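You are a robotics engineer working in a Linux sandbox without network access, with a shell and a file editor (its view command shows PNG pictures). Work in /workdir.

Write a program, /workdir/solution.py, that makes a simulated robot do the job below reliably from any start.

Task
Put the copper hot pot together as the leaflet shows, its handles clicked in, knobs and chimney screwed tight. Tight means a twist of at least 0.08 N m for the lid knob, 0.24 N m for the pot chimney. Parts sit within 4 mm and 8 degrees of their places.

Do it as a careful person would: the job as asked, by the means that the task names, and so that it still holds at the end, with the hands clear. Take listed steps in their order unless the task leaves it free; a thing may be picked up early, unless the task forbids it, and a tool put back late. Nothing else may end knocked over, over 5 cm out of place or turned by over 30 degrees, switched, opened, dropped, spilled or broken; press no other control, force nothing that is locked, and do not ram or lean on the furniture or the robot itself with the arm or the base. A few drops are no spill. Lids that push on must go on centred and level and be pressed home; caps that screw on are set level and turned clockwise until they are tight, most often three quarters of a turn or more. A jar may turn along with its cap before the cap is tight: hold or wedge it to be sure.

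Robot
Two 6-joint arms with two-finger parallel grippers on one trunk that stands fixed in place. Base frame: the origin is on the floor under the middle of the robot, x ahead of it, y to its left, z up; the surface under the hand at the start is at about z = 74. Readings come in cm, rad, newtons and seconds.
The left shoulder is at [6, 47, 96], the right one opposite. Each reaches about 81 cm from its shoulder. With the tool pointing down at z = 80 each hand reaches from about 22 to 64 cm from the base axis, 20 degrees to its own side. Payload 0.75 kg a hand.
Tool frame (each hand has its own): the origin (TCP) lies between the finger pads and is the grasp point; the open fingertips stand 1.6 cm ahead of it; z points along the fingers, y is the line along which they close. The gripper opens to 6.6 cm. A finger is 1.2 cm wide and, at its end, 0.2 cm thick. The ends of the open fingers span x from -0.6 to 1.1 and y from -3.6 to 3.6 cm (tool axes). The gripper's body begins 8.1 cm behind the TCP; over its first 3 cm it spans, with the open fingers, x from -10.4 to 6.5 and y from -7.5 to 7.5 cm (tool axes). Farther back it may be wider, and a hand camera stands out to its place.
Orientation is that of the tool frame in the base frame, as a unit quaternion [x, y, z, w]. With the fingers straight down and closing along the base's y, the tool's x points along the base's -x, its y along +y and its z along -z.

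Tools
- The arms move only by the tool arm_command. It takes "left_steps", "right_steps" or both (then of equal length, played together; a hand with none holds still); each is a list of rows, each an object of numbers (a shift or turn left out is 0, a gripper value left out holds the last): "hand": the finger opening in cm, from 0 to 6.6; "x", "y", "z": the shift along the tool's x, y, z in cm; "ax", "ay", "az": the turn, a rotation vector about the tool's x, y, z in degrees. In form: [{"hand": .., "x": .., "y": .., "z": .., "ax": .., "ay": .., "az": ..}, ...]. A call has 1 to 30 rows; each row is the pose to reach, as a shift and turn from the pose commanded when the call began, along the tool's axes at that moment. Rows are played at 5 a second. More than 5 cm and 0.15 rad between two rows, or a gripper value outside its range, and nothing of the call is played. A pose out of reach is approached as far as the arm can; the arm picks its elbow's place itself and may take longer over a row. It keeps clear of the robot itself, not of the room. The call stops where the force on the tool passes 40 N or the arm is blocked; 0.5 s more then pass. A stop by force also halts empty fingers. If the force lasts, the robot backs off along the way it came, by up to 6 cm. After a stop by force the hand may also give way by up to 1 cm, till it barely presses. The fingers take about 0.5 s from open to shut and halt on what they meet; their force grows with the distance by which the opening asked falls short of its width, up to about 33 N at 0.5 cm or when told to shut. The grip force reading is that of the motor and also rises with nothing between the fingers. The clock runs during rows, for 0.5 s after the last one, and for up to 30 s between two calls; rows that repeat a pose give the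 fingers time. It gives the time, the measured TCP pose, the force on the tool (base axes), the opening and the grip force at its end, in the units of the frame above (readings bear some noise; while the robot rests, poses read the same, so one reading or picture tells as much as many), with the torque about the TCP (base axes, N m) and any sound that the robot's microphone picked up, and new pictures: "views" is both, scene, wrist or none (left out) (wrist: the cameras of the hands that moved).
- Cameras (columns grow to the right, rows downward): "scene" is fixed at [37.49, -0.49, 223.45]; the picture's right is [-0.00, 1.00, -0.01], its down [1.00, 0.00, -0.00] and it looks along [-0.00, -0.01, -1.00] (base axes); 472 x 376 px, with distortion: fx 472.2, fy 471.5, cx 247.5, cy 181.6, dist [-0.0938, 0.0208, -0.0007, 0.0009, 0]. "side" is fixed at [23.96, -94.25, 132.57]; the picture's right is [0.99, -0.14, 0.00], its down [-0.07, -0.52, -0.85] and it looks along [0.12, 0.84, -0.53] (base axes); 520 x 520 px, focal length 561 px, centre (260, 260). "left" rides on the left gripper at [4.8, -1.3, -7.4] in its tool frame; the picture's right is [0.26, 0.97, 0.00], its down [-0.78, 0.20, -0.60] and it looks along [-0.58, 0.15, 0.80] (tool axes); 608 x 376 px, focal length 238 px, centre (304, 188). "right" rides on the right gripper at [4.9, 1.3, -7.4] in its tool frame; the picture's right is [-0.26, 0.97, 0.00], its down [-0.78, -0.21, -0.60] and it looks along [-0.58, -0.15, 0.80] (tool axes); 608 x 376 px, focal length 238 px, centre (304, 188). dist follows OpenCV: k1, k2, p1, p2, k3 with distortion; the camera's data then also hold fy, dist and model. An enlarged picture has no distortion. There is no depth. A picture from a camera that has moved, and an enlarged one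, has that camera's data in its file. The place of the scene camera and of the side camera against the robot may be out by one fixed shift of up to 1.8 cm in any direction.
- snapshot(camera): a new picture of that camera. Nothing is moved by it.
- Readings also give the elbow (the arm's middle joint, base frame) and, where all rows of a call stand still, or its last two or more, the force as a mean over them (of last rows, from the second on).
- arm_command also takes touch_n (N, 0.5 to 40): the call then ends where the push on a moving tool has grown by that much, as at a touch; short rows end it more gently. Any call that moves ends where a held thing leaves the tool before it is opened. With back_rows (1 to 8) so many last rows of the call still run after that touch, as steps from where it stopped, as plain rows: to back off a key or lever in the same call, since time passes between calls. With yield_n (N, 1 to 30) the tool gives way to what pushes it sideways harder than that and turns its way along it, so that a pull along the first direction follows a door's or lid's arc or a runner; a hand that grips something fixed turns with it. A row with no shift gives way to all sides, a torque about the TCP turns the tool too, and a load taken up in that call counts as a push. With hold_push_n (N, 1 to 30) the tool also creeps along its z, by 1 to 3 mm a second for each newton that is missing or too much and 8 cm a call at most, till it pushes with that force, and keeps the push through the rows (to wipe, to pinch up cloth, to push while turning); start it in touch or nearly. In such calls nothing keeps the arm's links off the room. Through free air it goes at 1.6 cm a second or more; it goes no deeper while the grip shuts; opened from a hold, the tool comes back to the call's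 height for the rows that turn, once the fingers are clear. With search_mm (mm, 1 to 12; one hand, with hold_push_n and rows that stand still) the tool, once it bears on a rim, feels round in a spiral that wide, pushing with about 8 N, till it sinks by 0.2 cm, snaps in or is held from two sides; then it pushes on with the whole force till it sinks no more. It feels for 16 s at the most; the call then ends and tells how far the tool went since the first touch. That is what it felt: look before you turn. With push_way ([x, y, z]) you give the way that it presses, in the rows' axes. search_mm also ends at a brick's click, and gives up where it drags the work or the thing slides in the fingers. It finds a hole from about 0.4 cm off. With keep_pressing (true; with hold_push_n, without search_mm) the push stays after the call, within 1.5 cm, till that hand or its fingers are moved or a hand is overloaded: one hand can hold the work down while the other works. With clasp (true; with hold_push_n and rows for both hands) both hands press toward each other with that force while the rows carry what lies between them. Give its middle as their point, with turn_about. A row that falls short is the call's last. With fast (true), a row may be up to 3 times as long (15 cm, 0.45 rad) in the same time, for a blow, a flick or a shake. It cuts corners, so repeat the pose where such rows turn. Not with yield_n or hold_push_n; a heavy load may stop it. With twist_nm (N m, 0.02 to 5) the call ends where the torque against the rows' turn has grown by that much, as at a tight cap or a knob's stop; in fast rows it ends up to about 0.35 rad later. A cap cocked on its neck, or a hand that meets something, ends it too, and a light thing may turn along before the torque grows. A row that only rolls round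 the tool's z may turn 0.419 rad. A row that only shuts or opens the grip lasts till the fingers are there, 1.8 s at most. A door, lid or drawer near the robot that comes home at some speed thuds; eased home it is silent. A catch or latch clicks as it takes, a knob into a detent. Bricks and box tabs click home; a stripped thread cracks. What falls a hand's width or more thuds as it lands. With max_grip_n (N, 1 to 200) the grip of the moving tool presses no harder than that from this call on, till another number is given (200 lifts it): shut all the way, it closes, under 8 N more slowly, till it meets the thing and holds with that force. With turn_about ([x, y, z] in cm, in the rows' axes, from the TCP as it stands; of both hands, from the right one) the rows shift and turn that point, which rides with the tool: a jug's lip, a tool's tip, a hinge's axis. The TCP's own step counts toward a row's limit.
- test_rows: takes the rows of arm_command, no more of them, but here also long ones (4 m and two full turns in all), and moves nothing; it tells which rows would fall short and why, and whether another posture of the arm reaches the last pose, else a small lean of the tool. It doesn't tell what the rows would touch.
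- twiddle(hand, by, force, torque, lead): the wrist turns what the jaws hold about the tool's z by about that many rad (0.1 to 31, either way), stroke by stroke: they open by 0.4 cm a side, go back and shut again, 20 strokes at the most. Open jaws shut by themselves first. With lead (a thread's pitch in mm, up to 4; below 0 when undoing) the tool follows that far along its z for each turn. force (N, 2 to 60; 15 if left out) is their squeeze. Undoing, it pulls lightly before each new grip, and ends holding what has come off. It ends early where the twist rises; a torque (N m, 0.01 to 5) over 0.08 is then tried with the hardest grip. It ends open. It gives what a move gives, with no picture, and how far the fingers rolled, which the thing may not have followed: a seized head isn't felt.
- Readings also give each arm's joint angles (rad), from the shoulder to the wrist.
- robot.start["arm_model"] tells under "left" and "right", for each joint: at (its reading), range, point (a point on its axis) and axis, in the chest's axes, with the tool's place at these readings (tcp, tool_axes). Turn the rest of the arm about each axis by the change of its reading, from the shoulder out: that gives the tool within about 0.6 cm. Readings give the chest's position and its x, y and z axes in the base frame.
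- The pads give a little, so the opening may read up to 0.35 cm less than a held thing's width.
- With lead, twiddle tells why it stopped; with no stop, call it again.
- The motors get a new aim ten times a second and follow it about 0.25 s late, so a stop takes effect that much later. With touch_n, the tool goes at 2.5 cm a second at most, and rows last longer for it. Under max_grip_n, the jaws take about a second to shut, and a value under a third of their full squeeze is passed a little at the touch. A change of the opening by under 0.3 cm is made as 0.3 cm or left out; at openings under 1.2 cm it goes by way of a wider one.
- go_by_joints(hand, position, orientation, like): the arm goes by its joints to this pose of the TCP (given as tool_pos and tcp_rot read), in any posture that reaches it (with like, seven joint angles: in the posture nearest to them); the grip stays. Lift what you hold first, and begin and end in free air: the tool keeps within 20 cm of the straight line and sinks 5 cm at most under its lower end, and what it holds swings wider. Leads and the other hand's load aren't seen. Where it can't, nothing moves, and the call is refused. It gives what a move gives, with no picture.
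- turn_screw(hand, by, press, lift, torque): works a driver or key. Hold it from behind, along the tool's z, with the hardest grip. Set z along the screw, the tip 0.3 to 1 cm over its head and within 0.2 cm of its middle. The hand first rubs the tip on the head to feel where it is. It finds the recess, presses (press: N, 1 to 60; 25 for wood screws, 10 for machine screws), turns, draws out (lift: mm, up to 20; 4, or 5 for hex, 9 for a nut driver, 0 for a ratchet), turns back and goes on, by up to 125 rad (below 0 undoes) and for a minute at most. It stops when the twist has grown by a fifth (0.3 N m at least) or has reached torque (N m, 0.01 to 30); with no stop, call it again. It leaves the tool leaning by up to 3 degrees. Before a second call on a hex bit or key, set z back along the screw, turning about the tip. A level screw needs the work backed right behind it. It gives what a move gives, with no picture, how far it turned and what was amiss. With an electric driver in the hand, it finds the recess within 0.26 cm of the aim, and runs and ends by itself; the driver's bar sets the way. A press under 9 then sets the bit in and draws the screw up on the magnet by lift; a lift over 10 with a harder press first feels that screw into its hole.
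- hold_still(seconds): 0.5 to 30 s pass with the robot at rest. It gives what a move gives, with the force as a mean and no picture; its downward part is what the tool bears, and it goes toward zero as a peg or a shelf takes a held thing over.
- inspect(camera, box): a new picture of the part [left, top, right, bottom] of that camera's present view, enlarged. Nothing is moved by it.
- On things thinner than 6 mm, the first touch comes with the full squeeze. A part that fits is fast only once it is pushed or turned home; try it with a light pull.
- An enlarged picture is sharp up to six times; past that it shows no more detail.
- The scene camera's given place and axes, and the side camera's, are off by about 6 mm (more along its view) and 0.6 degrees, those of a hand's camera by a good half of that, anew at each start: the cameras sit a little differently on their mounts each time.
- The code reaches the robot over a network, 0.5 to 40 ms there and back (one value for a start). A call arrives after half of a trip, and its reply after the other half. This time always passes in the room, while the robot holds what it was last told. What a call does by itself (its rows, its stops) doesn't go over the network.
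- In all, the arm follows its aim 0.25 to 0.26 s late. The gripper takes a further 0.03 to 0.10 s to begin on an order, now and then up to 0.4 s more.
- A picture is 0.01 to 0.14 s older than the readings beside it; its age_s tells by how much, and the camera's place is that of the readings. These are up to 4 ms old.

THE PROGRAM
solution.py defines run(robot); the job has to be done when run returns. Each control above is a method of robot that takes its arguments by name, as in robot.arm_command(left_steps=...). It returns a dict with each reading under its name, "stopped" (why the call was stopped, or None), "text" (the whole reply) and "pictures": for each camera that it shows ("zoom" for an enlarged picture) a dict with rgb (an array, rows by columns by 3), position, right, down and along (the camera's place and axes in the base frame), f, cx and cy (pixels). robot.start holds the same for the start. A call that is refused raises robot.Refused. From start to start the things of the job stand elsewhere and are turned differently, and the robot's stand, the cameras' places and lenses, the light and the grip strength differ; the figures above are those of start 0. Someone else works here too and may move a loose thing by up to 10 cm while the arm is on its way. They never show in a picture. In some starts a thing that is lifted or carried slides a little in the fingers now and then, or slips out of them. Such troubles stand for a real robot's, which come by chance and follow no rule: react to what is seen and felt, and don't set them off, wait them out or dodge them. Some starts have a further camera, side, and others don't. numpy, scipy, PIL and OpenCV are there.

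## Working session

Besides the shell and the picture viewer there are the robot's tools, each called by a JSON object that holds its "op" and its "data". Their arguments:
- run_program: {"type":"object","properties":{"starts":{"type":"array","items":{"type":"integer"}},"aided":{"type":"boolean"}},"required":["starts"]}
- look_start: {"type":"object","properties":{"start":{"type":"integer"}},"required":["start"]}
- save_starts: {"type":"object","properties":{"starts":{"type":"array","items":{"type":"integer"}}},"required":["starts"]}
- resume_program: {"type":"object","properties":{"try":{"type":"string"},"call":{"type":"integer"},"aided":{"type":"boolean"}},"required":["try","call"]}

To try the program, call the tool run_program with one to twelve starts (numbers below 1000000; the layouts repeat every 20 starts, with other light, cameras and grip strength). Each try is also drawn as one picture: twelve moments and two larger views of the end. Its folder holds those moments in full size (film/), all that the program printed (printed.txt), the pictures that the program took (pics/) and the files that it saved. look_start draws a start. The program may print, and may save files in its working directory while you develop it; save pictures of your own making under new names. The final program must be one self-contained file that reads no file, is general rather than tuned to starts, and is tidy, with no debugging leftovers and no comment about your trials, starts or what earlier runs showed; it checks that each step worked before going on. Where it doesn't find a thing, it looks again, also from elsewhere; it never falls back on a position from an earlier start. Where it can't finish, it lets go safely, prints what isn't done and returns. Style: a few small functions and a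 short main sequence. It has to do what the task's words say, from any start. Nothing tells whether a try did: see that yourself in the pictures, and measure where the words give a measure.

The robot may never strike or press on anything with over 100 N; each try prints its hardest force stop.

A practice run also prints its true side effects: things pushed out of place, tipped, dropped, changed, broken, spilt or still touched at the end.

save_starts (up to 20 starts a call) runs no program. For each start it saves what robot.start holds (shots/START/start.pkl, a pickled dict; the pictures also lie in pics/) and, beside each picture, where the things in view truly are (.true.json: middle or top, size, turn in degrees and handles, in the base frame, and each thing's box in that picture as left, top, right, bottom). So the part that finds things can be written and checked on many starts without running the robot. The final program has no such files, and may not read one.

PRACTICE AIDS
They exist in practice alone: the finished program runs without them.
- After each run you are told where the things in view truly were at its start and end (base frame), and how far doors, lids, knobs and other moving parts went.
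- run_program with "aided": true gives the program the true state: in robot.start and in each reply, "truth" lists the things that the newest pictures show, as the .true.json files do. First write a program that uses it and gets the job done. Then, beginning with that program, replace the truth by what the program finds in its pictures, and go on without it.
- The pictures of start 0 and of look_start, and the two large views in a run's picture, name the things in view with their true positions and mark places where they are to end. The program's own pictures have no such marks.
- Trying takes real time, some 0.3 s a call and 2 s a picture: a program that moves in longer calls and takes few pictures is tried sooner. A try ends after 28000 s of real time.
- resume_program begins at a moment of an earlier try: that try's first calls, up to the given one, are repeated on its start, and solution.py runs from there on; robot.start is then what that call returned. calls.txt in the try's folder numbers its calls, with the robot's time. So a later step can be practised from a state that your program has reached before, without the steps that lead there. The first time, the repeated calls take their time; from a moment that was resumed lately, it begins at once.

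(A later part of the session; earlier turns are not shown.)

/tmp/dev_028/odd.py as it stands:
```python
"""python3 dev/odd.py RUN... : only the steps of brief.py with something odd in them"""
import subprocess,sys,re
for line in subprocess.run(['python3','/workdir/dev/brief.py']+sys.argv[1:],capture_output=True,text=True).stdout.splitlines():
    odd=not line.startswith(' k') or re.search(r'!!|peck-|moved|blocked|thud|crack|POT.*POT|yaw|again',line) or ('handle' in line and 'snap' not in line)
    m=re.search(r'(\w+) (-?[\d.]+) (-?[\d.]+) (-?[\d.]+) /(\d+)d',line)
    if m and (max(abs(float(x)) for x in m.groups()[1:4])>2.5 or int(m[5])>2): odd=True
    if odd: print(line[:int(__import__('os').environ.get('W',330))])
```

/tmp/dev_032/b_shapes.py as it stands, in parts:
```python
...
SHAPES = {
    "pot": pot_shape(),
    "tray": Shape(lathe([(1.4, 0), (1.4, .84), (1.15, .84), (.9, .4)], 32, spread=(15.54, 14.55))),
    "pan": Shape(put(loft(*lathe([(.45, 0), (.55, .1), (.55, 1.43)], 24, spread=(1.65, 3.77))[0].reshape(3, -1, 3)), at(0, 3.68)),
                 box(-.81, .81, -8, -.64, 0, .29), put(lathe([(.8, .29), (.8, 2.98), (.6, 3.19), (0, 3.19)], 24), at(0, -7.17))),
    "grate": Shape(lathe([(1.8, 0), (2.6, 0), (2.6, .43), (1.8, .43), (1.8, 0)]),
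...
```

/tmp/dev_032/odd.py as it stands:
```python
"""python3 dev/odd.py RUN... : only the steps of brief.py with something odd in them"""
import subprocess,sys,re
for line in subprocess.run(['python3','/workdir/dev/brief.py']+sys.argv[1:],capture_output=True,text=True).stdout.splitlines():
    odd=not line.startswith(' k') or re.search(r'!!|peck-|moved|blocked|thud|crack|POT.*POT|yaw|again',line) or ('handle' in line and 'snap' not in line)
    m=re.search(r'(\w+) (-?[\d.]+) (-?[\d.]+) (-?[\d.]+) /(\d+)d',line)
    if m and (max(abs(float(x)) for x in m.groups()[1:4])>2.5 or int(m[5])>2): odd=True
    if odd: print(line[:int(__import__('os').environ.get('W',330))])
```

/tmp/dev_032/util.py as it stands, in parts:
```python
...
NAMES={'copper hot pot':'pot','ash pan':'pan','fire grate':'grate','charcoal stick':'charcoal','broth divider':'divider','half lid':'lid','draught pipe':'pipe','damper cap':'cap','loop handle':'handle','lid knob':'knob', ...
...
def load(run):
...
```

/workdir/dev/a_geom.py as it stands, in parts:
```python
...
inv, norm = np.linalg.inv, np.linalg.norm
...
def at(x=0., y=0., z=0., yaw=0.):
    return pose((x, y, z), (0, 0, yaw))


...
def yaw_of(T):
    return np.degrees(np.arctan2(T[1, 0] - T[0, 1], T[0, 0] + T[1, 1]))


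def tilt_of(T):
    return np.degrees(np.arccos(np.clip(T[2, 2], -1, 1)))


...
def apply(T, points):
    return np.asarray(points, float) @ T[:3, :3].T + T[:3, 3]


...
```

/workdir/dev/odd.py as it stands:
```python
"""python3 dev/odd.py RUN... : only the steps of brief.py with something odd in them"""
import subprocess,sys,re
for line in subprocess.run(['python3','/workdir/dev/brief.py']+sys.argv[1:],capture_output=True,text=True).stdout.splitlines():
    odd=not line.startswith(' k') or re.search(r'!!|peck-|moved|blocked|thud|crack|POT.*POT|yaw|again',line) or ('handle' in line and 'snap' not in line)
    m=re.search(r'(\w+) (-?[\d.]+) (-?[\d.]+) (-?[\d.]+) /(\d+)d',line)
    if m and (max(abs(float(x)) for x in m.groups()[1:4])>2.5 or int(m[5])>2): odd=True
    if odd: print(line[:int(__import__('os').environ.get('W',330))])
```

{"op": "run_program", "data": {"starts": [140,141,143,144,145,146,147,148,149,154,157,159], "aided": true}}

```text
start 140: the program ran to its end; ended at 1355 s after 1087 calls; force stops 0; side effects: none; picture: runs/033_start140/film.png
truly, at the start (base frame, cm): copper hot pot middle [44.5, -8.0, 81.2], turned -90.0 degrees; ash pan middle [27.5, 16.5, 76.0], turned 180.0 degrees; fire grate middle [34.2, -31.0, 78.5], turned -93.0 degrees; charcoal stick middle [33.7, -40.0, 78.1], turned -93.0 degrees; broth divider middle [31.1, -52.0, 76.9], turned -93.0 degrees; broth divider middle [35.1, -52.2, 76.9], turned -93.0 degrees; broth divider middle [39.1, -52.4, 76.9], turned -93.0 degrees; broth divider middle [43.1, -52.6, 76.9], turned -93.0 degrees; half lid middle [37.5, 17.5, 75.9], turned -90.0 degrees; half lid middle [50.3, 17.5, 75.9], turned -90.0 degrees; draught pipe middle [55.6, -33.1, 76.9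], turned -93.0 degrees; damper cap middle [52.1, -42.9, 76.1], turned -93.0 degrees; loop handle middle [42.0, 34.5, 77.3], turned -90.0 degrees; loop handle middle [51.0, 34.5, 77.3], turned -90.0 degrees; lid knob middle [27.0, 34.5, 75.7], turned -90.0 degrees; lid knob middle [33.0, 34.5, 75.7], turned -90.0 degrees
truly, at the end (base frame, cm): copper hot pot middle [30.5, -8.0, 81.2], turned 24.0 degrees; ash pan middle [32.3, -12.0, 76.2], turned 24.0 degrees; fire grate middle [30.5, -7.8, 86.6], turned 100.0 degrees; charcoal stick middle [30.4, -7.9, 86.7], turned 99.0 degrees; broth divider middle [32.8, -2.1, 82.5], turned 69.0 degrees; broth divider middle [24.6, -5.7, 82.5], turned 159.0 degrees; broth divider middle [36.4, -10.3, 82.5], turned -21.0 degrees; broth divider middle [28.2, -14.1, 82.5], turned -111.0 degrees; half lid middle [32.5, -12.7, 87.0], turned 24.0 degrees; half lid middle [28.4, -3.4, 87.0], turned -156.0 degrees; draught pipe middle [30.4, -8.1, 96.3], turned -99.0 degrees; damper cap middle [30.4, -8.2, 99.8], turned -98.0 degrees; loop handle middle [40.9, -3.3, 86.5], turned 25.0 degrees; loop handle middle [20.1, -12.6, 86.5], turned 24.0 degrees; lid knob middle [33.0, -13.9, 88.5], turned 89.0 degrees; lid knob middle [27.8, -2.2, 88.5], turned -90.0 degrees
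the hot pot is put together

start 141: the program ran to its end; ended at 1339 s after 1058 calls; force stops 0; side effects: none; picture: runs/033_start141/film.png
truly, at the start (base frame, cm): copper hot pot middle [49.5, -8.0, 81.2], turned -90.0 degrees; ash pan middle [32.9, 17.7, 76.0], turned 178.0 degrees; fire grate middle [39.9, -28.4, 78.5], turned -105.0 degrees; charcoal stick middle [37.6, -37.1, 78.1], turned -105.0 degrees; broth divider middle [32.5, -48.3, 76.9], turned -105.0 degrees; broth divider middle [36.4, -49.3, 76.9], turned -105.0 degrees; broth divider middle [40.3, -50.4, 76.9], turned -105.0 degrees; broth divider middle [44.1, -51.4, 76.9], turned -105.0 degrees; half lid middle [42.9, 18.2, 75.9], turned -92.0 degrees; half lid middle [55.7, 17.7, 75.9], turned -92.0 degrees; draught pipe middle [60.4, -34.9, 76.9], turned -105.0 degrees; damper cap middle [54.9, -43.8, 76.1], turned -105.0 degrees; loop handle middle [48.2, 35.0, 77.3], turned -92.0 degrees; loop handle middle [57.2, 34.6, 77.3], turned -92.0 degrees; lid knob middle [33.2, 35.7, 75.7], turned -92.0 degrees; lid knob middle [39.2, 35.4, 75.7], turned -92.0 degrees
truly, at the end (base frame, cm): copper hot pot middle [34.6, -6.3, 81.2], turned -150.0 degrees; ash pan middle [32.4, -2.5, 76.2], turned -150.0 degrees; fire grate middle [34.6, -6.2, 86.6], turned -75.0 degrees; charcoal stick middle [34.7, -6.2, 86.7], turned -74.0 degrees; broth divider middle [32.9, -12.4, 82.5], turned -105.0 degrees; broth divider middle [40.7, -7.9, 82.5], turned -15.0 degrees; broth divider middle [28.5, -4.7, 82.5], turned 165.0 degrees; broth divider middle [36.2, -0.2, 82.5], turned 75.0 degrees; half lid middle [32.2, -1.8, 87.5], turned -154.0 degrees; half lid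 middle [37.1, -10.6, 87.0], turned 30.0 degrees; draught pipe middle [34.6, -6.3, 96.9], turned -106.0 degrees; damper cap middle [34.6, -6.3, 100.4], turned -105.0 degrees; loop handle middle [24.7, -12.0, 86.5], turned 30.0 degrees; loop handle middle [44.5, -0.6, 86.5], turned -150.0 degrees; lid knob middle [37.8, -11.8, 88.5], turned 93.0 degrees; lid knob middle [31.6, -0.6, 89.0], turned -97.0 degrees
trouble: the chimney is not where it should be
the hot pot is put together

start 143: the program ran to its end; ended at 1348 s after 1078 calls; force stops 0; side effects: none; picture: runs/033_start143/film.png
truly, at the start (base frame, cm): copper hot pot middle [49.5, -3.0, 81.2], turned -90.0 degrees; ash pan middle [32.5, 21.5, 76.0], turned 180.0 degrees; fire grate middle [37.7, -25.1, 78.5], turned -100.0 degrees; charcoal stick middle [36.2, -34.0, 78.1], turned -100.0 degrees; broth divider middle [32.2, -45.6, 76.9], turned -100.0 degrees; broth divider middle [36.2, -46.2, 76.9], turned -100.0 degrees; broth divider middle [40.1, -46.9, 76.9], turned -100.0 degrees; broth divider middle [44.1, -47.6, 76.9], turned -100.0 degrees; half lid middle [42.5, 22.5, 75.9], turned -90.0 degrees; half lid middle [55.3, 22.5, 75.9], turned -90.0 degrees; draught pipe middle [58.8, -29.6, 76.9], turned -100.0 degrees; damper cap middle [54.1, -39.0, 76.1], turned -100.0 degrees; loop handle middle [47.0, 39.5, 77.3], turned -90.0 degrees; loop handle middle [56.0, 39.5, 77.3], turned -90.0 degrees; lid knob middle [32.0, 39.5, 75.7], turned -90.0 degrees; lid knob middle [38.0, 39.5, 75.7], turned -90.0 degrees
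truly, at the end (base frame, cm): copper hot pot middle [35.6, -4.5, 81.2], turned 31.0 degrees; ash pan middle [37.8, -8.3, 76.2], turned 30.0 degrees; fire grate middle [35.6, -4.5, 86.6], turned 105.0 degrees; charcoal stick middle [35.6, -4.4, 86.7], turned 90.0 degrees; broth divider middle [37.1, 1.7, 82.5], turned 76.0 degrees; broth divider middle [41.7, -6.0, 82.5], turned -14.0 degrees; broth divider middle [34.1, -10.6, 82.5], turned -104.0 degrees; half lid middle [38.2, -8.9, 87.0], turned 31.0 degrees; half lid middle [33.0, -0.2, 87.0], turned -150.0 degrees; draught pipe middle [35.6, -4.5, 96.3], turned -100.0 degrees; damper cap middle [35.6, -4.5, 99.8], turned -96.0 degrees; loop handle middle [45.4, 1.3, 86.5], turned -149.0 degrees; loop handle middle [25.8, -10.3, 86.5], turned 31.0 degrees; lid knob middle [38.9, -10.1, 88.5], turned 91.0 degrees; lid knob middle [32.3, 1.0, 88.5], turned -78.0 degrees; pot chimney middle [35.6, -4.5, 91.1], turned 92.0 degrees
the hot pot is put together

start 144: the program ran to its end; ended at 704 s after 507 calls; force stops 0; side effects: none; picture: runs/033_start144/film.png
truly, at the start (base frame, cm): copper hot pot middle [44.5, -3.0, 81.2], turned -90.0 degrees; ash pan middle [27.1, 22.7, 76.0], turned -13.0 degrees; fire grate middle [34.3, -26.3, 78.5], turned -94.0 degrees; charcoal stick middle [33.7, -35.3, 78.1], turned -94.0 degrees; broth divider middle [30.9, -47.2, 76.9], turned -94.0 degrees; broth divider middle [34.8, -47.5, 76.9], turned -94.0 degrees; broth divider middle [38.8, -47.8, 76.9], turned -94.0 degrees; broth divider middle [42.8, -48.0, 76.9], turned -94.0 degrees; half lid middle [37.1, 23.5, 75.9], turned -92.0 degrees; half lid middle [49.9, 23.0,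 75.9], turned -92.0 degrees; draught pipe middle [55.6, -28.7, 76.9], turned -94.0 degrees; damper cap middle [52.0, -38.5, 76.1], turned -94.0 degrees; loop handle middle [42.4, 40.3, 77.3], turned -92.0 degrees; loop handle middle [51.4, 40.0, 77.3], turned -92.0 degrees; lid knob middle [27.4, 41.0, 75.7], turned -92.0 degrees; lid knob middle [33.4, 40.7, 75.7], turned -92.0 degrees
truly, at the end (base frame, cm): copper hot pot middle [31.3, -3.9, 81.2], turned -63.0 degrees; ash pan middle [27.4, -5.8, 76.2], turned -63.0 degrees; fire grate middle [31.4, -3.9, 86.6], turned 12.0 degrees; charcoal stick middle [31.5, -3.9, 86.7], turned 13.0 degrees; broth divider middle [37.3, -5.8, 82.5], turned -18.0 degrees; broth divider middle [33.3, 2.1, 82.5], turned 72.0 degrees; broth divider middle [29.3, -10.2, 82.5], turned -108.0 degrees; broth divider middle [25.1, -1.8, 82.5], turned 162.0 degrees; half lid middle [37.1, 23.5, 75.9], turned -92.0 degrees; half lid middle [49.9, 23.0, 75.9], turned -92.0 degrees; draught pipe middle [55.6, -28.7, 76.9], turned -94.0 degrees; damper cap middle [52.0, -38.5, 76.1], turned -94.0 degrees; loop handle middle [36.4, -14.1, 86.5], turned 117.0 degrees; loop handle middle [33.4, 24.5, 76.4], turned 3.0 degrees; lid knob middle [27.4, 41.0, 75.7], turned -92.0 degrees; lid knob middle [33.4, 40.7, 75.7], turned -92.0 degrees
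trouble: the handle does not click in
trouble: the handle is not where it should be
trouble: the handle is not where it should be
trouble: the handle does not click in
trouble: the handle does not click in
given up: it was tried several times
not done: handle, lid, lid, knob, knob, chimney, pipe, cap

start 145: the program ran to its end; ended at 1228 s after 1005 calls; force stops 0; side effects: none; picture: runs/033_start145/film.png
truly, at the start (base frame, cm): copper hot pot middle [46.4, 1.9, 81.2], turned -90.0 degrees; ash pan middle [27.5, 26.5, 76.0], turned 180.0 degrees; fire grate middle [29.8, -21.0, 78.5], turned -82.0 degrees; charcoal stick middle [31.0, -29.9, 78.1], turned -82.0 degrees; broth divider middle [30.6, -42.2, 76.9], turned -82.0 degrees; broth divider middle [34.6, -41.7, 76.9], turned -82.0 degrees; broth divider middle [38.5, -41.1, 76.9], turned -82.0 degrees; broth divider middle [42.5, -40.6, 76.9], turned -82.0 degrees; half lid middle [37.5, 27.5, 75.9], turned -90.0 degrees; half lid middle [50.3, 27.5, 75.9], turned -90.0 degrees; draught pipe middle [51.2, -19.2, 76.9], turned -82.0 degrees; damper cap middle [49.6, -29.5, 76.1], turned -82.0 degrees; loop handle middle [42.0, 44.5, 77.3], turned -90.0 degrees; loop handle middle [51.0, 44.5, 77.3], turned -90.0 degrees; lid knob middle [27.0, 44.5, 75.7], turned -90.0 degrees; lid knob middle [33.0, 44.5, 75.7], turned -90.0 degrees
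truly, at the end (base frame, cm): copper hot pot middle [30.9, -1.0, 81.2], turned -63.0 degrees; ash pan middle [27.0, -3.0, 76.2], turned -63.0 degrees; fire grate middle [31.0, -1.0, 86.6], turned 27.0 degrees; charcoal stick middle [31.0, -0.9, 86.7], turned 27.0 degrees; broth divider middle [36.9, -2.9, 82.5], turned -18.0 degrees; broth divider middle [32.8, 5.1, 82.5], turned 72.0 degrees; broth divider middle [29.0, -7.0, 82.5], turned -108.0 degrees; broth divider middle [24.5, 1.0, 82.5], turned 162.0 degrees; half lid middle [26.3, -3.2, 87.0], turned -63.0 degrees; half lid middle [35.4, 1.4, 87.0], turned 117.0 degrees; draught pipe middle [30.9, -1.1, 96.3], turned -86.0 degrees; damper cap middle [31.0, -1.1, 99.8], turned -85.0 degrees; loop handle middle [36.1, -11.1, 86.5], turned 118.0 degrees; loop handle middle [25.7, 9.1, 86.5], turned -63.0 degrees; lid knob middle [25.1, -3.8, 88.5], turned -78.0 degrees; lid knob middle [36.6, 2.0, 88.5], turned -83.0 degrees
trouble: the knob is not where it should be
the hot pot is put together

start 146: the program ran to its end; ended at 1289 s after 1048 calls; force stops 0; side effects: none; picture: runs/033_start146/film.png
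truly, at the start (base frame, cm): copper hot pot middle [44.5, -3.0, 81.2], turned -90.0 degrees; ash pan middle [29.5, 22.4, 76.0], turned 179.0 degrees; fire grate middle [33.6, -23.1, 78.5], turned -92.0 degrees; charcoal stick middle [33.3, -32.1, 78.1], turned -92.0 degrees; broth divider middle [31.0, -44.2, 76.9], turned -92.0 degrees; broth divider middle [35.0, -44.3, 76.9], turned -92.0 degrees; broth divider middle [39.0, -44.4, 76.9], turned -92.0 degrees; broth divider middle [43.0, -44.5, 76.9], turned -92.0 degrees; half lid middle [39.5, 23.2, 75.9], turned -91.0 degrees; half lid middle [52.3, 22.9, 75.9], turned -91.0 degrees; draught pipe middle [55.0, -24.8, 76.9], turned -92.0 degrees; damper cap middle [51.8, -34.7, 76.1], turned -92.0 degrees; loop handle middle [44.4, 40.1, 77.3], turned -91.0 degrees; loop handle middle [53.4, 39.9, 77.3], turned -91.0 degrees; lid knob middle [29.4, 40.4, 75.7], turned -91.0 degrees; lid knob middle [35.4, 40.3, 75.7], turned -91.0 degrees
truly, at the end (base frame, cm): copper hot pot middle [31.2, -3.9, 81.2], turned 27.0 degrees; ash pan middle [33.1, -7.9, 76.2], turned 26.0 degrees; fire grate middle [31.2, -3.9, 86.6], turned 101.0 degrees; charcoal stick middle [31.2, -3.9, 86.7], turned 116.0 degrees; broth divider middle [33.1, 2.1, 82.5], turned 72.0 degrees; broth divider middle [25.1, -1.9, 82.5], turned 162.0 degrees; broth divider middle [37.3, -6.0, 82.5], turned -18.0 degrees; broth divider middle [29.2, -9.9, 82.5], turned -108.0 degrees; half lid middle [33.5, -8.4, 87.0], turned 27.0 degrees; half lid middle [28.9, 0.6, 87.0], turned -154.0 degrees; draught pipe middle [31.2, -3.9, 96.3], turned -94.0 degrees; damper cap middle [31.3, -3.9, 99.8], turned -94.0 degrees; loop handle middle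 [41.4, 1.1, 86.5], turned -153.0 degrees; loop handle middle [21.0, -9.0, 86.5], turned 27.0 degrees; lid knob middle [34.1, -9.7, 88.5], turned 86.0 degrees; lid knob middle [28.3, 1.8, 88.5], turned -90.0 degrees
trouble: the lid is not where it should be
the hot pot is put together

start 147: the program ran to its end; ended at 1387 s after 1121 calls; force stops 0; side effects: none; picture: runs/033_start147/film.png
truly, at the start (base frame, cm): copper hot pot middle [45.7, 0.0, 81.2], turned -180.0 degrees; ash pan middle [32.5, 26.5, 76.0], turned -180.0 degrees; fire grate middle [38.2, -19.5, 78.5], turned -92.0 degrees; charcoal stick middle [37.9, -28.5, 78.1], turned -92.0 degrees; broth divider middle [35.6, -40.5, 76.9], turned -92.0 degrees; broth divider middle [39.6, -40.6, 76.9], turned -92.0 degrees; broth divider middle [43.6, -40.8, 76.9], turned -92.0 degrees; broth divider middle [47.6, -40.9, 76.9], turned -92.0 degrees; half lid middle [42.4, 27.5, 75.9], turned -90.0 degrees; half lid middle [55.2, 27.5, 75.9], turned -90.0 degrees; draught pipe middle [59.7, -21.1, 76.9], turned -92.0 degrees; damper cap middle [56.4, -31.0, 76.1], turned -92.0 degrees; loop handle middle [47.0, 44.5, 77.3], turned -90.0 degrees; loop handle middle [56.0, 44.5, 77.3], turned -90.0 degrees; lid knob middle [32.0, 44.5, 75.7], turned -90.0 degrees; lid knob middle [38.0, 44.5, 75.7], turned -90.0 degrees
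truly, at the end (base frame, cm): copper hot pot middle [35.1, 0.5, 81.2], turned -147.0 degrees; ash pan middle [32.7, 4.3, 76.2], turned -147.0 degrees; fire grate middle [35.1, 0.7, 86.6], turned -72.0 degrees; charcoal stick middle [35.2, 0.8, 86.7], turned -88.0 degrees; broth divider middle [33.8, -5.6, 82.5], turned -102.0 degrees; broth divider middle [41.3, -0.8, 82.5], turned -12.0 degrees; broth divider middle [28.9, 1.9, 82.5], turned 167.0 degrees; broth divider middle [36.4, 6.8, 82.5], turned 78.0 degrees; half lid middle [32.4, 4.9, 87.0], turned -148.0 degrees; half lid middle [37.9, -3.7, 87.0], turned 32.0 degrees; draught pipe middle [35.1, 0.5, 96.3], turned -91.0 degrees; damper cap middle [35.1, 0.6, 99.8], turned -88.0 degrees; loop handle middle [25.5, -5.6, 86.5], turned 33.0 degrees; loop handle middle [44.7, 6.7, 86.5], turned -147.0 degrees; lid knob middle [38.6, -4.8, 88.5], turned 92.0 degrees; lid knob middle [31.7, 6.0, 88.5], turned -88.0 degrees
trouble: the pipe is not where it should be
the hot pot is put together

start 148: the program ran to its end; ended at 1376 s after 1081 calls; force stops 0; side effects: none; picture: runs/033_start148/film.png
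truly, at the start (base frame, cm): copper hot pot middle [40.1, 2.1, 81.2], turned -5.0 degrees; ash pan middle [32.7, 26.7, 76.0], turned 179.0 degrees; fire grate middle [34.5, -21.0, 78.5], turned -88.0 degrees; charcoal stick middle [34.8, -30.0, 78.1], turned -88.0 degrees; broth divider middle [33.2, -42.1, 76.9], turned -88.0 degrees; broth divider middle [37.2, -42.0, 76.9], turned -88.0 degrees; broth divider middle [41.2, -41.9, 76.9], turned -88.0 degrees; broth divider middle [45.2, -41.7, 76.9], turned -88.0 degrees; half lid middle [42.7, 27.6, 75.9], turned -91.0 degrees; half lid middle [55.5, 27.4, 75.9], turned -91.0 degrees; draught pipe middle [56.0, -21.3, 76.9], turned -88.0 degrees; damper cap middle [53.4, -31.4, 76.1], turned -88.0 degrees; loop handle middle [47.5, 44.5, 77.3], turned -91.0 degrees; loop handle middle [56.5, 44.4, 77.3], turned -91.0 degrees; lid knob middle [32.5, 44.7, 75.7], turned -91.0 degrees; lid knob middle [38.5, 44.6, 75.7], turned -91.0 degrees
truly, at the end (base frame, cm): copper hot pot middle [34.5, -2.2, 81.2], turned 33.0 degrees; ash pan middle [36.9, -5.9, 76.2], turned 33.0 degrees; fire grate middle [34.5, -2.1, 86.6], turned 109.0 degrees; charcoal stick middle [34.5, -2.1, 86.7], turned 78.0 degrees; broth divider middle [40.7, -3.5, 82.5], turned -12.0 degrees; broth divider middle [33.1, -8.4, 82.5], turned -102.0 degrees; half lid middle [37.2, -6.5, 87.0], turned 34.0 degrees; half lid middle [31.8, 2.1, 87.0], turned -148.0 degrees; draught pipe middle [34.5, -2.2, 96.3], turned -84.0 degrees; damper cap middle [34.6, -2.2, 99.8], turned -84.0 degrees; loop handle middle [44.1, 4.0, 86.5], turned -147.0 degrees; loop handle middle [24.9, -8.4, 86.5], turned 33.0 degrees; lid knob middle [38.0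, -7.6, 88.5], turned 101.0 degrees; lid knob middle [31.0, 3.3, 88.5], turned -89.0 degrees; pot chimney middle [34.5, -2.2, 91.1], turned 110.0 degrees
the hot pot is put together

start 149: the program ran to its end; ended at 1336 s after 1074 calls; force stops 0; side effects: none; picture: runs/033_start149/film.png
truly, at the start (base frame, cm): copper hot pot middle [44.5, 2.0, 81.2], turned -90.0 degrees; ash pan middle [27.5, 26.5, 76.0], turned -180.0 degrees; fire grate middle [31.6, -18.1, 78.5], turned -98.0 degrees; charcoal stick middle [30.3, -27.0, 78.1], turned -98.0 degrees; broth divider middle [26.6, -38.7, 76.9], turned -98.0 degrees; broth divider middle [30.6, -39.3, 76.9], turned -98.0 degrees; broth divider middle [34.5, -39.8, 76.9], turned -98.0 degrees; broth divider middle [38.5, -40.4, 76.9], turned -98.0 degrees; half lid middle [37.4, 27.5, 75.9], turned -90.0 degrees; half lid middle [50.2, 27.5, 75.9], turned -90.0 degrees; draught pipe middle [52.7, -22.1, 76.9], turned -98.0 degrees; damper cap middle [48.3, -31.6, 76.1], turned -98.0 degrees; loop handle middle [42.0, 44.5, 77.3], turned -90.0 degrees; loop handle middle [51.0, 44.5, 77.3], turned -90.0 degrees; lid knob middle [27.0, 44.5, 75.7], turned -90.0 degrees; lid knob middle [33.0, 44.5, 75.7], turned -90.0 degrees
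truly, at the end (base frame, cm): copper hot pot middle [30.5, 1.1, 81.2], turned 118.0 degrees; ash pan middle [34.4, 3.2, 76.2], turned 117.0 degrees; fire grate middle [30.4, 1.2, 86.6], turned -166.0 degrees; charcoal stick middle [30.5, 1.2, 86.7], turned 178.0 degrees; broth divider middle [24.2, 3.0, 82.5], turned 163.0 degrees; broth divider middle [28.6, -4.9, 82.5], turned -107.0 degrees; broth divider middle [32.4, 7.2, 82.5], turned 73.0 degrees; broth divider middle [36.6, -0.8, 82.5], turned -17.0 degrees; half lid middle [25.9, -1.1, 87.0], turned -63.0 degrees; half lid middle [34.9, 3.7, 87.0], turned 119.0 degrees; draught pipe middle [30.5, 1.2, 96.3], turned -101.0 degrees; damper cap middle [30.5, 1.2, 99.8], turned -101.0 degrees; loop handle middle [35.8, -8.9, 86.5], turned 118.0 degrees; loop handle middle [25.2, 11.2, 86.5], turned -62.0 degrees; lid knob middle [36.0, 4.3, 88.5], turned -92.0 degrees; lid knob middle [24.7, -1.7, 88.5], turned -92.0 degrees
trouble: the pan is not where it should be
the hot pot is put together

start 154: the program ran to its end; ended at 918 s after 721 calls; force stops 0; side effects: hotpot handle1 on the floor; picture: runs/033_start154/film.png
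truly, at the start (base frame, cm): copper hot pot middle [46.2, 2.0, 81.2], turned -174.0 degrees; ash pan middle [32.5, 26.5, 76.0], turned -180.0 degrees; fire grate middle [38.5, -19.2, 78.5], turned -85.0 degrees; charcoal stick middle [39.3, -28.2, 78.1], turned -85.0 degrees; broth divider middle [38.3, -40.5, 76.9], turned -85.0 degrees; broth divider middle [42.3, -40.1, 76.9], turned -85.0 degrees; broth divider middle [46.3, -39.8, 76.9], turned -85.0 degrees; broth divider middle [50.3, -39.5, 76.9], turned -85.0 degrees; half lid middle [42.4, 27.5, 75.9], turned -90.0 degrees; half lid middle [55.2, 27.5, 75.9], turned -90.0 degrees; draught pipe middle [60.1, -18.4, 76.9], turned -85.0 degrees; damper cap middle [57.9, -28.7, 76.1], turned -85.0 degrees; loop handle middle [47.0, 44.5, 77.3], turned -90.0 degrees; loop handle middle [56.0, 44.5, 77.3], turned -90.0 degrees; lid knob middle [32.0, 44.5, 75.7], turned -90.0 degrees; lid knob middle [38.0, 44.5, 75.7], turned -90.0 degrees
truly, at the end (base frame, cm): copper hot pot middle [35.0, 0.3, 81.2], turned 51.0 degrees; ash pan middle [38.4, -2.5, 76.2], turned 51.0 degrees; fire grate middle [35.0, 0.1, 86.6], turned 126.0 degrees; charcoal stick middle [35.1, 0.1, 86.7], turned 110.0 degrees; broth divider middle [34.3, 6.4, 83.6], turned -84.0 degrees; broth divider middle [28.9, -0.4, 83.7], turned 6.0 degrees; broth divider middle [41.6, 0.9, 82.5], turned 6.0 degrees; broth divider middle [35.7, -6.4, 82.5], turned -84.0 degrees; half lid middle [42.5, 27.5, 75.9], turned -90.0 degrees; half lid middle [55.3, 27.5, 75.9], turned -90.0 degrees; draught pipe middle [60.0, -18.4, 76.9], turned -85.0 degrees; damper cap middle [57.9, -28.7, 76.1], turned -85.0 degrees; loop handle middle [42.2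, 9.1, 86.5], turned -129.0 degrees; loop handle middle [79.0, -35.3, 0.4], turned 8.0 degrees; lid knob middle [32.0, 44.5, 75.7], turned -90.0 degrees; lid knob middle [38.0, 44.5, 75.7], turned -90.0 degrees
trouble: the pan is not where it should be
trouble: the pan is not where it should be
trouble: the handle is not where it should be
trouble: the handle is not where it should be
trouble: the handle is not where it should be
trouble: the handle is not where it should be
trouble: the handle is not where it should be
given up: it was tried several times
not done: handle, lid, lid, knob, knob, chimney, pipe, cap

start 157: the program ran to its end; ended at 1379 s after 1122 calls; force stops 0; side effects: none; picture: runs/033_start157/film.png
truly, at the start (base frame, cm): copper hot pot middle [49.5, -3.0, 81.2], turned -90.0 degrees; ash pan middle [32.0, 22.7, 76.0], turned 179.0 degrees; fire grate middle [35.5, -25.6, 78.5], turned -92.0 degrees; charcoal stick middle [35.3, -34.6, 78.1], turned -92.0 degrees; broth divider middle [32.9, -46.6, 76.9], turned -92.0 degrees; broth divider middle [36.9, -46.7, 76.9], turned -92.0 degrees; broth divider middle [40.9, -46.9, 76.9], turned -92.0 degrees; broth divider middle [44.9, -47.0, 76.9], turned -92.0 degrees; half lid middle [42.0, 23.6, 75.9], turned -91.0 degrees; half lid middle [54.8, 23.3, 75.9], turned -91.0 degrees; draught pipe middle [57.0, -27.2, 76.9], turned -92.0 degrees; damper cap middle [53.7, -37.1, 76.1], turned -92.0 degrees; loop handle middle [46.9, 40.5, 77.3], turned -91.0 degrees; loop handle middle [55.9, 40.3, 77.3], turned -91.0 degrees; lid knob middle [31.8, 40.8, 75.7], turned -91.0 degrees; lid knob middle [37.8, 40.6, 75.7], turned -91.0 degrees
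truly, at the end (base frame, cm): copper hot pot middle [34.7, -4.3, 81.2], turned 29.0 degrees; ash pan middle [36.8, -8.2, 76.2], turned 29.0 degrees; fire grate middle [34.7, -4.3, 86.6], turned 102.0 degrees; charcoal stick middle [34.8, -4.4, 86.7], turned 87.0 degrees; broth divider middle [36.4, 1.8, 82.5], turned 74.0 degrees; broth divider middle [40.8, -6.1, 82.5], turned -16.0 degrees; broth divider middle [33.0, -10.4, 82.5], turned -106.0 degrees; half lid middle [37.1, -8.6, 87.0], turned 29.0 degrees; half lid middle [32.1, 0.1, 87.0], turned -151.0 degrees; draught pipe middle [34.7, -4.4, 96.3], turned -91.0 degrees; damper cap middle [34.7, -4.4, 99.8], turned -92.0 degrees; loop handle middle [44.6, 1.2, 86.5], turned -151.0 degrees; loop handle middle [24.7, -9.9, 86.5], turned 29.0 degrees; lid knob middle [37.8, -9.8, 88.5], turned 97.0 degrees; lid knob middle [31.5, 1.3, 88.5], turned -80.0 degrees; pot chimney middle [34.7, -4.3, 91.1], turned 80.0 degrees
the hot pot is put together

start 159: the program ran to its end; ended at 591 s after 460 calls; force stops 1, the hardest at 40 N; side effects: none; picture: runs/033_start159/film.png
truly, at the start (base frame, cm): copper hot pot middle [44.4, 1.4, 81.2], turned -3.0 degrees; ash pan middle [31.5, 26.0, 76.0], turned -178.0 degrees; fire grate middle [33.5, -20.1, 78.5], turned -91.0 degrees; charcoal stick middle [33.4, -29.1, 78.1], turned -91.0 degrees; broth divider middle [31.2, -41.2, 76.9], turned -91.0 degrees; broth divider middle [35.2, -41.2, 76.9], turned -91.0 degrees; broth divider middle [39.2, -41.3, 76.9], turned -91.0 degrees; broth divider middle [43.2, -41.4, 76.9], turned -91.0 degrees; half lid middle [41.4, 27.3, 75.9], turned -88.0 degrees; half lid middle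 [54.2, 27.7, 75.9], turned -88.0 degrees; draught pipe middle [55.0, -21.4, 76.9], turned -91.0 degrees; damper cap middle [51.9, -31.4, 76.1], turned -91.0 degrees; loop handle middle [45.4, 44.4, 77.3], turned -88.0 degrees; loop handle middle [54.4, 44.8, 77.3], turned -88.0 degrees; lid knob middle [30.4, 43.9, 75.7], turned -88.0 degrees; lid knob middle [36.4, 44.1, 75.7], turned -88.0 degrees
truly, at the end (base frame, cm): copper hot pot middle [33.7, -4.2, 81.2], turned -179.0 degrees; ash pan middle [31.9, 25.9, 76.0], turned -177.0 degrees; fire grate middle [33.5, -20.1, 78.5], turned -91.0 degrees; charcoal stick middle [33.4, -29.1, 78.1], turned -91.0 degrees; broth divider middle [31.2, -41.2, 76.9], turned -91.0 degrees; broth divider middle [35.2, -41.2, 76.9], turned -91.0 degrees; broth divider middle [39.2, -41.3, 76.9], turned -91.0 degrees; broth divider middle [43.2, -41.4, 76.9], turned -91.0 degrees; half lid middle [42.0, 19.9, 75.9], turned -78.0 degrees; half lid middle [54.4, 22.7, 75.9], turned -77.0 degrees; draught pipe middle [55.0, -21.4, 76.9], turned -91.0 degrees; damper cap middle [51.9, -31.4, 76.1], turned -91.0 degrees; loop handle middle [42.7, 37.4, 77.3], turned -77.0 degrees; loop handle middle [51.5, 39.4, 77.3], turned -77.0 degrees; lid knob middle [28.2, 34.3, 75.7], turned -78.0 degrees; lid knob middle [34.0, 35.6, 75.7], turned -78.0 degrees
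trouble: the pan does not go in
trouble: the left arm stopped: stopped in row 6 (left hand): the held thing left the tool; the commanded pose is now the measured one
trouble: the pan does not sit right
trouble: the pan does not go in
trouble: the left arm stopped: stopped in row 3 (left hand): the force on the tool passed its limit at 40 N (the readings are from after the stop); the commanded pose is now the measured one
given up: it was tried several times
not done: pan, grate, charcoal, divider, divider, divider, divider, handle, handle, lid, lid, knob, knob, chimney, pipe, cap
```

```bash
cd /workdir
W=700 python3 dev/odd.py 033_start141 033_start144 033_start154 033_start159 | cut -c1-900
```

```text
033_start141 
 k4@193 t278 peck-(4.16) peck+(-0.15) divider 0.6 0.0 -0.3 /0d 
 k12@692 t896 POT POT POT peck+(0.35) S0.03 S0.03 S0.02 T(0.17 0.10 0.10 0.14) knob -0.8 1.5 0.4 /0d 
 k13@930 t1178 !!935 the chimney is not where it should be!! again pot 0.52 by 0.1 -0.1 again chimney 0.82 by -9.9 -0.2 peck+(0.83) T(0.07 0.12 0.38 0.39) chimney -0.2 -1.1 0.9 /1d 
 k15@1021 t1293 peck-(0.45) peck+(0.38) cap -0.4 0.7 1.7 /1d
033_start144 
 k8@374 t521 POT peck-(1.23) peck-(1.22) peck+(-0.02) !!464 the handle does not click in!! again pot 0.43 by 0.0 0.1 !!470 the handle is not where it should be!! again pot 0.42 by 0.1 0.1 !!480 the handle is not where it should be!! again pot 0.43 by 0.1 0.1 moved@489 handle 0.0 0.1 -0.2 -0.6 -3.7 7.2 !!494 the handle does not click in!! again pot 0.44 by -0.0 0.1 !!506 the handle does not click in!!
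033_start154 
 k0@18 t51 POT !!36 the pan is not where it should be!! again pot 0.60 by 0.0 0.0 again pan 0.81 by -1.9 -8.2 moved@74 pot -0.0 -1.1 0.0 0.1 0.2 -2.6 !!101 the pan is not where it should be!! again pot 0.58 by -0.0 -0.0 yaw6 moved@110 pan 0.2 0.2 0.4 -0.5 -9.0 -1.2 pan -0.2 -0.1 -0.4 /0d 
 k3@220 t309 peck-(0.81) peck-(4.30) peck-(4.24) peck-(2.52) moved@283 divider 0.2 0.4 0.4 10.7 -6.8 -0.5 peck+(0.45) divider -0.3 0.6 0.2 /0d 
 k4@297 t398 peck-(4.39) peck-(0.95) peck-(3.60) peck+(0.86) divider 0.2 0.8 -0.2 /0d 
 k5@382 t496 moved@386 divider -0.1 -0.6 -0.0 0.2 -0.1 1.1 peck+(-0.06) divider 0.7 -0.6 -0.4 /0d 
 k6@422 t550 POT yaw5 moved@475 pot 0.1 -0.2 0.0 -0.1 -0.1 -4.3 peck+(-0.08) divider 1.0 0.2 -0.2 /0d 
 k7@498 t650 peck-(1.23) peck+(0.05) snap@554 10.0N0.3 handle 0.3 -0.5 -1.1 /0d 
 k8@558 t723 peck-(1.32) moved@586 handle 0.4 0.3 -0.2 2.5 -4.3 -0.2 peck-(1.21) peck-(1.21) peck-(1.31) peck-(0.82) moved@626 handle 0.2 0.3 0.2 4.0 -0.1 -1.9 peck-(1.20) peck-(1.05) peck-(1.68) moved@653 handle -0.2 0.6 -0.3 7.7 3.6 -3.1 peck-(1.75) peck+(0.66) thud, thud@673 thud@674 !!681 the handle is not where it should be!! again pot 0.45 by 0.0 -0.1 !!690 the handle is not where it should be!! again pot 0.45 by 0.1 -0.2 !!699 the handle is not where it should be!! again pot 0.45 by 0.1 -0.2 !!708 the handle is not where it should be!! again pot 0.44 by -0.1 -0.3 !!717 the handle is not where it should be!!
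033_start159 
 k0@18 t52 POT POT moved@89 pan 0.1 0.4 -1.3 2.4 0.6 0.9 moved@106 pan -0.3 -0.3 0.3 -3.7 1.1 -2.2 blocked blocked !!192 the pan does not go in!! again pot 0.52 by -0.1 0.3 moved@198 pan 0.2 0.9 -1.1 8.9 -2.0 0.2 moved@201 pan -0.4 0.3 -0.6 7.8 2.3 -1.3 !!202 the left arm stopped: stopped in row 6 (left hand): the held thing lef!! again pot 0.50 by 0.0 0.4 again pan 0.71 by -1.7 -2.4 stance 0.76 0.71 z-0.0 t0 moved@229 pan 0.2 0.4 -1.1 9.6 -4.7 -0.4 moved@301 pan 0.6 -0.2 0.7 -1.4 -2.7 2.1 pan -5.8 3.6 6.6 /3d !!301 the pan does not sit right!! again pot 0.61 by -0.1 0.3 moved@320 pan -0.3 -0.1 0.5 -3.7 1.5 -2.5 moved@322 pan -0.2 -0.1 0.4 -3.3 1.6 -1.0 moved@333 pan -0.2 -0.2 0.5 -4.3 -0.6 
```

```bash
cd /workdir && python3 dev/pecks.py 033_start154 220 500 divider | cut -c1-170;  python3 dev/pecks.py 033_start154 500 680 handle | cut -c1-170; python3 dev/bias.py 033
```

```text
250 peck 0.81 est [4.63 4.57] z6.74 yaw45.2 tilt [-0.27  0.47] ag 0.27 | true [4.32 4.32] z[ 6.9 12.4] yaw -135 t5 potT0
263 peck 4.30 est [4.63 4.63] z10.24 yaw44.8 tilt [0.04 0.14] ag 0.29 | true [4.32 4.32] z[10.3 16.4] yaw -135 t12 potT0
271 peck 4.24 est [4.54 4.63] z10.19 yaw44.8 tilt [0.09 0.17] ag 0.28 | true [4.22 4.33] z[10.2 16.5] yaw -135 t14 potT0
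281 peck 2.52 est [4.88 4.66] z8.47 yaw44.9 tilt [ 0.03 -0.13] ag 0.28 | true [4.61 4.26] z[ 8.5 15.2] yaw -135 t21 potT0
291 peck 0.45 est [4.81 4.84] z6.40 yaw45.0 tilt [ 0.15 -0.32] ag 0.38 | true [4.32 4.32] z[ 6.3 13.1] yaw -134 t21 potT0
296 placed 0.00 est [4.56 4.67] z5.97 yaw43.6 tilt [-0.4   0.04] ag 0.69 | true [4.32 4.32] z[ 6.3 13. ] yaw -134 t21 potT0
333 peck 4.39 est [-4.74  4.79] z10.34 yaw134.7 tilt [ 0.41 -0.32] ag 0.31 | true [-4.22  4.3 ] z[10.4 15.5] yaw -45 t1 potT0
348 peck 0.95 est [-4.78  4.71] z6.89 yaw134.9 tilt [0.53 0.21] ag 0.42 | true [-4.32  4.32] z[ 6.9 12.4] yaw -45 t5 potT0
359 peck 3.60 est [-4.69  4.64] z9.55 yaw134.5 tilt [ 0.13 -0.5 ] ag 0.44 | true [-4.41  4.33] z[ 9.7 14.8] yaw -46 t1 potT0
376 peck 0.86 est [-4.66  4.61] z6.81 yaw134.9 tilt [1.02 0.1 ] ag 0.43 | true [-4.32  4.32] z[ 6.9 12.4] yaw -45 t5 potT0
381 placed 0.00 est [-4.69  4.6 ] z5.93 yaw134.1 tilt [0.36 0.04] ag 0.73 | true [-4.32  4.32] z[ 7.  12.5] yaw -45 t4 potT0
416 peck -0.06 est [ 4.61 -4.72] z5.89 yaw-44.8 tilt [-0.18 -0.2 ] ag 0.40 | true [ 4.74 -4.8 ] z[ 6.  11.1] yaw -45 t0 potT0
421 placed 0.00 est [ 4.64 -4.73] z5.91 yaw-44.9 tilt [0.19 0.12] ag 0.77 | true [ 4.74 -4.8 ] z[ 6.  11.1] yaw -45 t0 potT0
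492 peck -0.08 est [-4.58 -4.62] z5.86 yaw-135.1 tilt [0.26 0.13] ag 0.39 | true [-4.77 -4.76] z[ 6.  11.1] yaw -135 t0 potT0
497 placed 0.00 est [-4.7  -4.72] z5.93 yaw-135.2 tilt [0.17 0.28] ag 0.83 | true [-4.77 -4.76] z[ 6.  11.1] yaw -135 t0 potT0
525 peck 1.23 est [11.42 -0.06] z10.94 yaw-89.8 tilt [ 0.03 -0.25] ag 0.60 | true [11.43 -0.14] z[10.8 16.6] yaw -180 t1 potT0
536 peck 0.05 est [11.37 -0.04] z9.77 yaw-90.0 tilt [-0.26  0.03] ag 0.61 | true [11.37 -0.06] z[ 9.7 15.5] yaw -180 t1 potT0
557 placed 0.00 est [11.39 -0.03] z9.61 yaw-90.2 tilt [-0.24 -0.04] ag 0.79 | true [11.37 -0.06] z[ 9.6 15.3] yaw -180 t0 potT0
584 peck 1.32 est [-11.87  -0.06] z11.01 yaw-90.2 tilt [-0.59 -0.71] ag 0.30 | true [-11.68  -0.19] z[10.9 16.7] yaw -180 t4 potT0
596 peck 1.21 est [-11.49  -0.04] z10.91 yaw-90.2 tilt [-0.03 -0.44] ag 0.48 | true [-11.48  -0.29] z[10.8 16.7] yaw -180 t2 potT0
604 peck 1.21 est [-11.48  -0.08] z10.92 yaw-90.0 tilt [-0.35 -0.23] ag 0.46 | true [-11.48  -0.29] z[10.8 16.7] yaw 179 t2 potT0
611 peck 1.31 est [-11.73  -0.16] z11.00 yaw-90.0 tilt [-0.63 -0.74] ag 0.47 | true [-11.77  -0.4 ] z[11.  16.7] yaw 179 t0 potT0
624 peck 0.82 est [-12.22  -0.04] z10.51 yaw-90.1 tilt [-1.19 -0.66] ag 0.17 | true [-11.82  -0.18] z[10.8 16.6] yaw 179 t10 potT0
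634 peck 1.20 est [-11.51  -0.13] z10.90 yaw-89.9 tilt [-0.04 -0.45] ag 0.34 | true [-11.26  -0.24] z[11.  16.8] yaw -179 t10 potT0
643 peck 1.05 est [-11.94  -0.21] z10.73 yaw-90.2 tilt [-0.83 -0.85] ag 0.40 | true [-11.4   -0.22] z[11.  16.7] yaw -179 t16 potT0
651 peck 1.68 est [-12.22  -0.1 ] z11.35 yaw-90.4 tilt [-0.62 -0.97] ag 0.20 | true [-11.38  -0.08] z[11.8 17.4] yaw -179 t22 potT0
663 peck 1.75 est [-11.63  -0.34] z11.42 yaw-89.9 tilt [-0.71 -1.09] ag 0.31 | true [-10.77  -0.36] z[11.9 18. ] yaw -175 t22 potT0
671 peck 0.66 est [-11.76  -0.2 ] z10.34 yaw-90.2 tilt [-0.44 -0.73] ag 0.37 | true [-10.59   0.05] z[11.4 16.8] yaw -178 t31 potT0
grate     n11 first-try fails 1 mean [ 0.78  0.23 -0.29] sd [0.66 0.57 0.36]
charcoal  n11 first-try fails 0 mean [-0.41  0.17  0.21] sd [0.66 0.61 0.4 ]
divider   n44 first-try fails 7 mean [ 1.27  0.01 -0.81] sd [1.95 0.53 0.84]
handle    n22 first-try fails 5 mean [-0.94 -0.17  0.04] sd [0.79 0.5  0.86]
lid       n18 first-try fails 1 mean [-0.06 -0.27 -6.15] sd [0.69 0.85 0.57]
knob      n18 first-try fails 1 mean [ 1.11  0.15 -1.1 ] sd [0.63 0.78 0.48]
pipe      n9 first-try fails 0 mean [-0.3   0.06 -0.82] sd [0.72 0.88 0.29]
cap       n9 first-try fails 1 mean [-0.43  0.18 -0.82] sd [0.84 1.19 0.73]
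```

```bash
cd /workdir && cat > dev/est.py <<'E'
"""python3 dev/est.py RUN a b kind [ref]: estimate minus truth (mm, in the part's frame) at each look, relative to a reference thing's error"""
import sys
sys.path.insert(0,'/workdir/dev')
from util import *
run,a,b,kind=sys.argv[1],int(sys.argv[2]),int(sys.argv[3]),sys.argv[4]; L=pickle.load(open(f'/workdir/runs/{run}/log.pkl','rb'))
for l in L:
    if l['name'] in('inspect','snapshot'): pic=l
    if l['tag']=='refine' and a<=l['n']<=b:
        tr=pic['reply'].get('truth') or []; A=l['arms'][l['side']=='right']
        k,T,c,g=min([x for x in l['things'] if x[0]==kind],key=lambda x:norm(apply(x[1],SHAPES[kind].middle)-A[:3,3])); m=apply(T,SHAPES[kind].middle)
        ts=[t for t in tr if NAMES.get(t['name'])==kind]; o=''
        if ts:
            t=min(ts,key=lambda t:norm(np.array(t['centre'])-m)); e=m-np.r_[t['centre'][:2],np.mean(t['foot_top_z'])]
            others=[apply(U,SHAPES[j].middle)[:2]-u['centre'][:2] for j,U,_,h in l['things'] for u in tr if h and j in('pot','grate','pipe','cap','knob','charcoal') and j!=kind and NAMES.get(u['name'])==j and norm(apply(U,SHAPES[j].middle)[:2]-u['centre'][:2])<2]
            R=at(yaw=yaw_of(T))[:3,:3]; o=f"err {np.round(10*e@R,1)} others {np.round(10*np.median(others,0)@R[:2,:2],1) if others else ''} yaw {yaw_of(T):.0f}/{t['yaw']:.0f} tilt {tilt_of(T):.0f}/{t['tilt']}"
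        print(l['n'],'/'.join(w[:7] for w in pic['who'][-5:-2]),c,'ag %.2f'%(g or 0),o)
E
python3 dev/est.py 033_start154 220 245 divider; python3 dev/est.py 033_start154 297 325 divider;  python3 dev/est.py 033_start154 382 410 divider
```

```text
223 fetch/cut_cor/look tray ag 0.36 err [10.   9.6  0.4] others [ 0.9 10.2] yaw 95/-85 tilt 0/0
225 fetch/take/look tray ag 0.60 err [9.9 9.8 0.5] others  yaw 95/-85 tilt 0/0
227 fetch/take/look tray ag 0.57 err [ 9.4 10.   0.5] others  yaw 95/-85 tilt 0/0
232 fetch/lift/look right ag 0.46 err [ 8.9 10.1  0.1] others  yaw 95/-85 tilt 0/0
235 bring_i/lower_i/look right ag 0.33 err [11.2 -7.9 -1.2] others [ 5.9 -7.7] yaw -125/55 tilt 0/0
237 bring_i/lower_i/look right ag 0.30 err [11.1 -7.6 -1.6] others [ 5.6 -7.4] yaw -125/55 tilt 0/0
241 lower_i/line_up/look right ag 0.31 err [10.9 -8.2 -1.4] others [ 5.2 -7. ] yaw -125/55 tilt 1/1
245 lower_i/line_up/look right ag 0.33 err [10.  -7.6 -1.2] others [ 5.2 -7. ] yaw -125/55 tilt 0/0
301 fetch/cut_cor/look tray ag 0.38 err [ 8.5 10.6  0.6] others [ 0.7 10.8] yaw 94/-85 tilt 0/0
303 fetch/take/look tray ag 0.62 err [ 8.4 10.6  0.4] others  yaw 94/-85 tilt 0/0
305 fetch/take/look tray ag 0.59 err [ 8.2 10.7  0.4] others  yaw 94/-85 tilt 0/0
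310 fetch/lift/look right ag 0.45 err [ 7.8 10.1  0.2] others  yaw 94/-86 tilt 0/0
315 bring_i/lower_i/look right ag 0.44 err [-1.2 -4.4 -1. ] others [-7.9 -5.7] yaw -35/145 tilt 0/1
317 bring_i/lower_i/look right ag 0.39 err [-0.9 -5.6 -1.2] others [-7.9 -5.7] yaw -35/145 tilt 0/0
321 lower_i/line_up/look right ag 0.35 err [-0.9 -5.1 -1.1] others [-7.9 -5.5] yaw -35/145 tilt 1/1
325 lower_i/line_up/look right ag 0.36 err [-1.  -5.6 -1.4] others [-7.9 -5.5] yaw -35/145 tilt 0/1
386 fetch/cut_cor/look tray ag 0.56 err [ 2.  11.5  0.6] others [ 1.5 10.8] yaw 95/-85 tilt 0/0
388 fetch/take/look tray ag 0.63 err [ -1.9 -10.6   0.4] others [ -0.3 -10.1] yaw -85/-85 tilt 0/0
390 fetch/take/look tray ag 0.65 err [ -1.9 -10.7   0.4] others  yaw -85/-85 tilt 0/0
396 fetch/lift/look right ag 0.49 err [ -3.1 -10.6   0.9] others  yaw -85/-85 tilt 0/0
399 bring_i/lower_i/look right ag 0.41 err [ 6.   4.6 -1.6] others [6.5 5.5] yaw 145/145 tilt 1/0
401 bring_i/lower_i/look right ag 0.41 err [ 5.1  4.2 -1.6] others [6.4 5.4] yaw 145/145 tilt 0/0
405 lower_i/line_up/look right ag 0.42 err [ 4.9  4.7 -1.9] others [6.4 5.4] yaw 145/145 tilt 0/1
409 lower_i/line_up/look right ag 0.41 err [ 4.5  4.5 -2. ] others [6.4 5.4] yaw 145/145 tilt 0/1
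```

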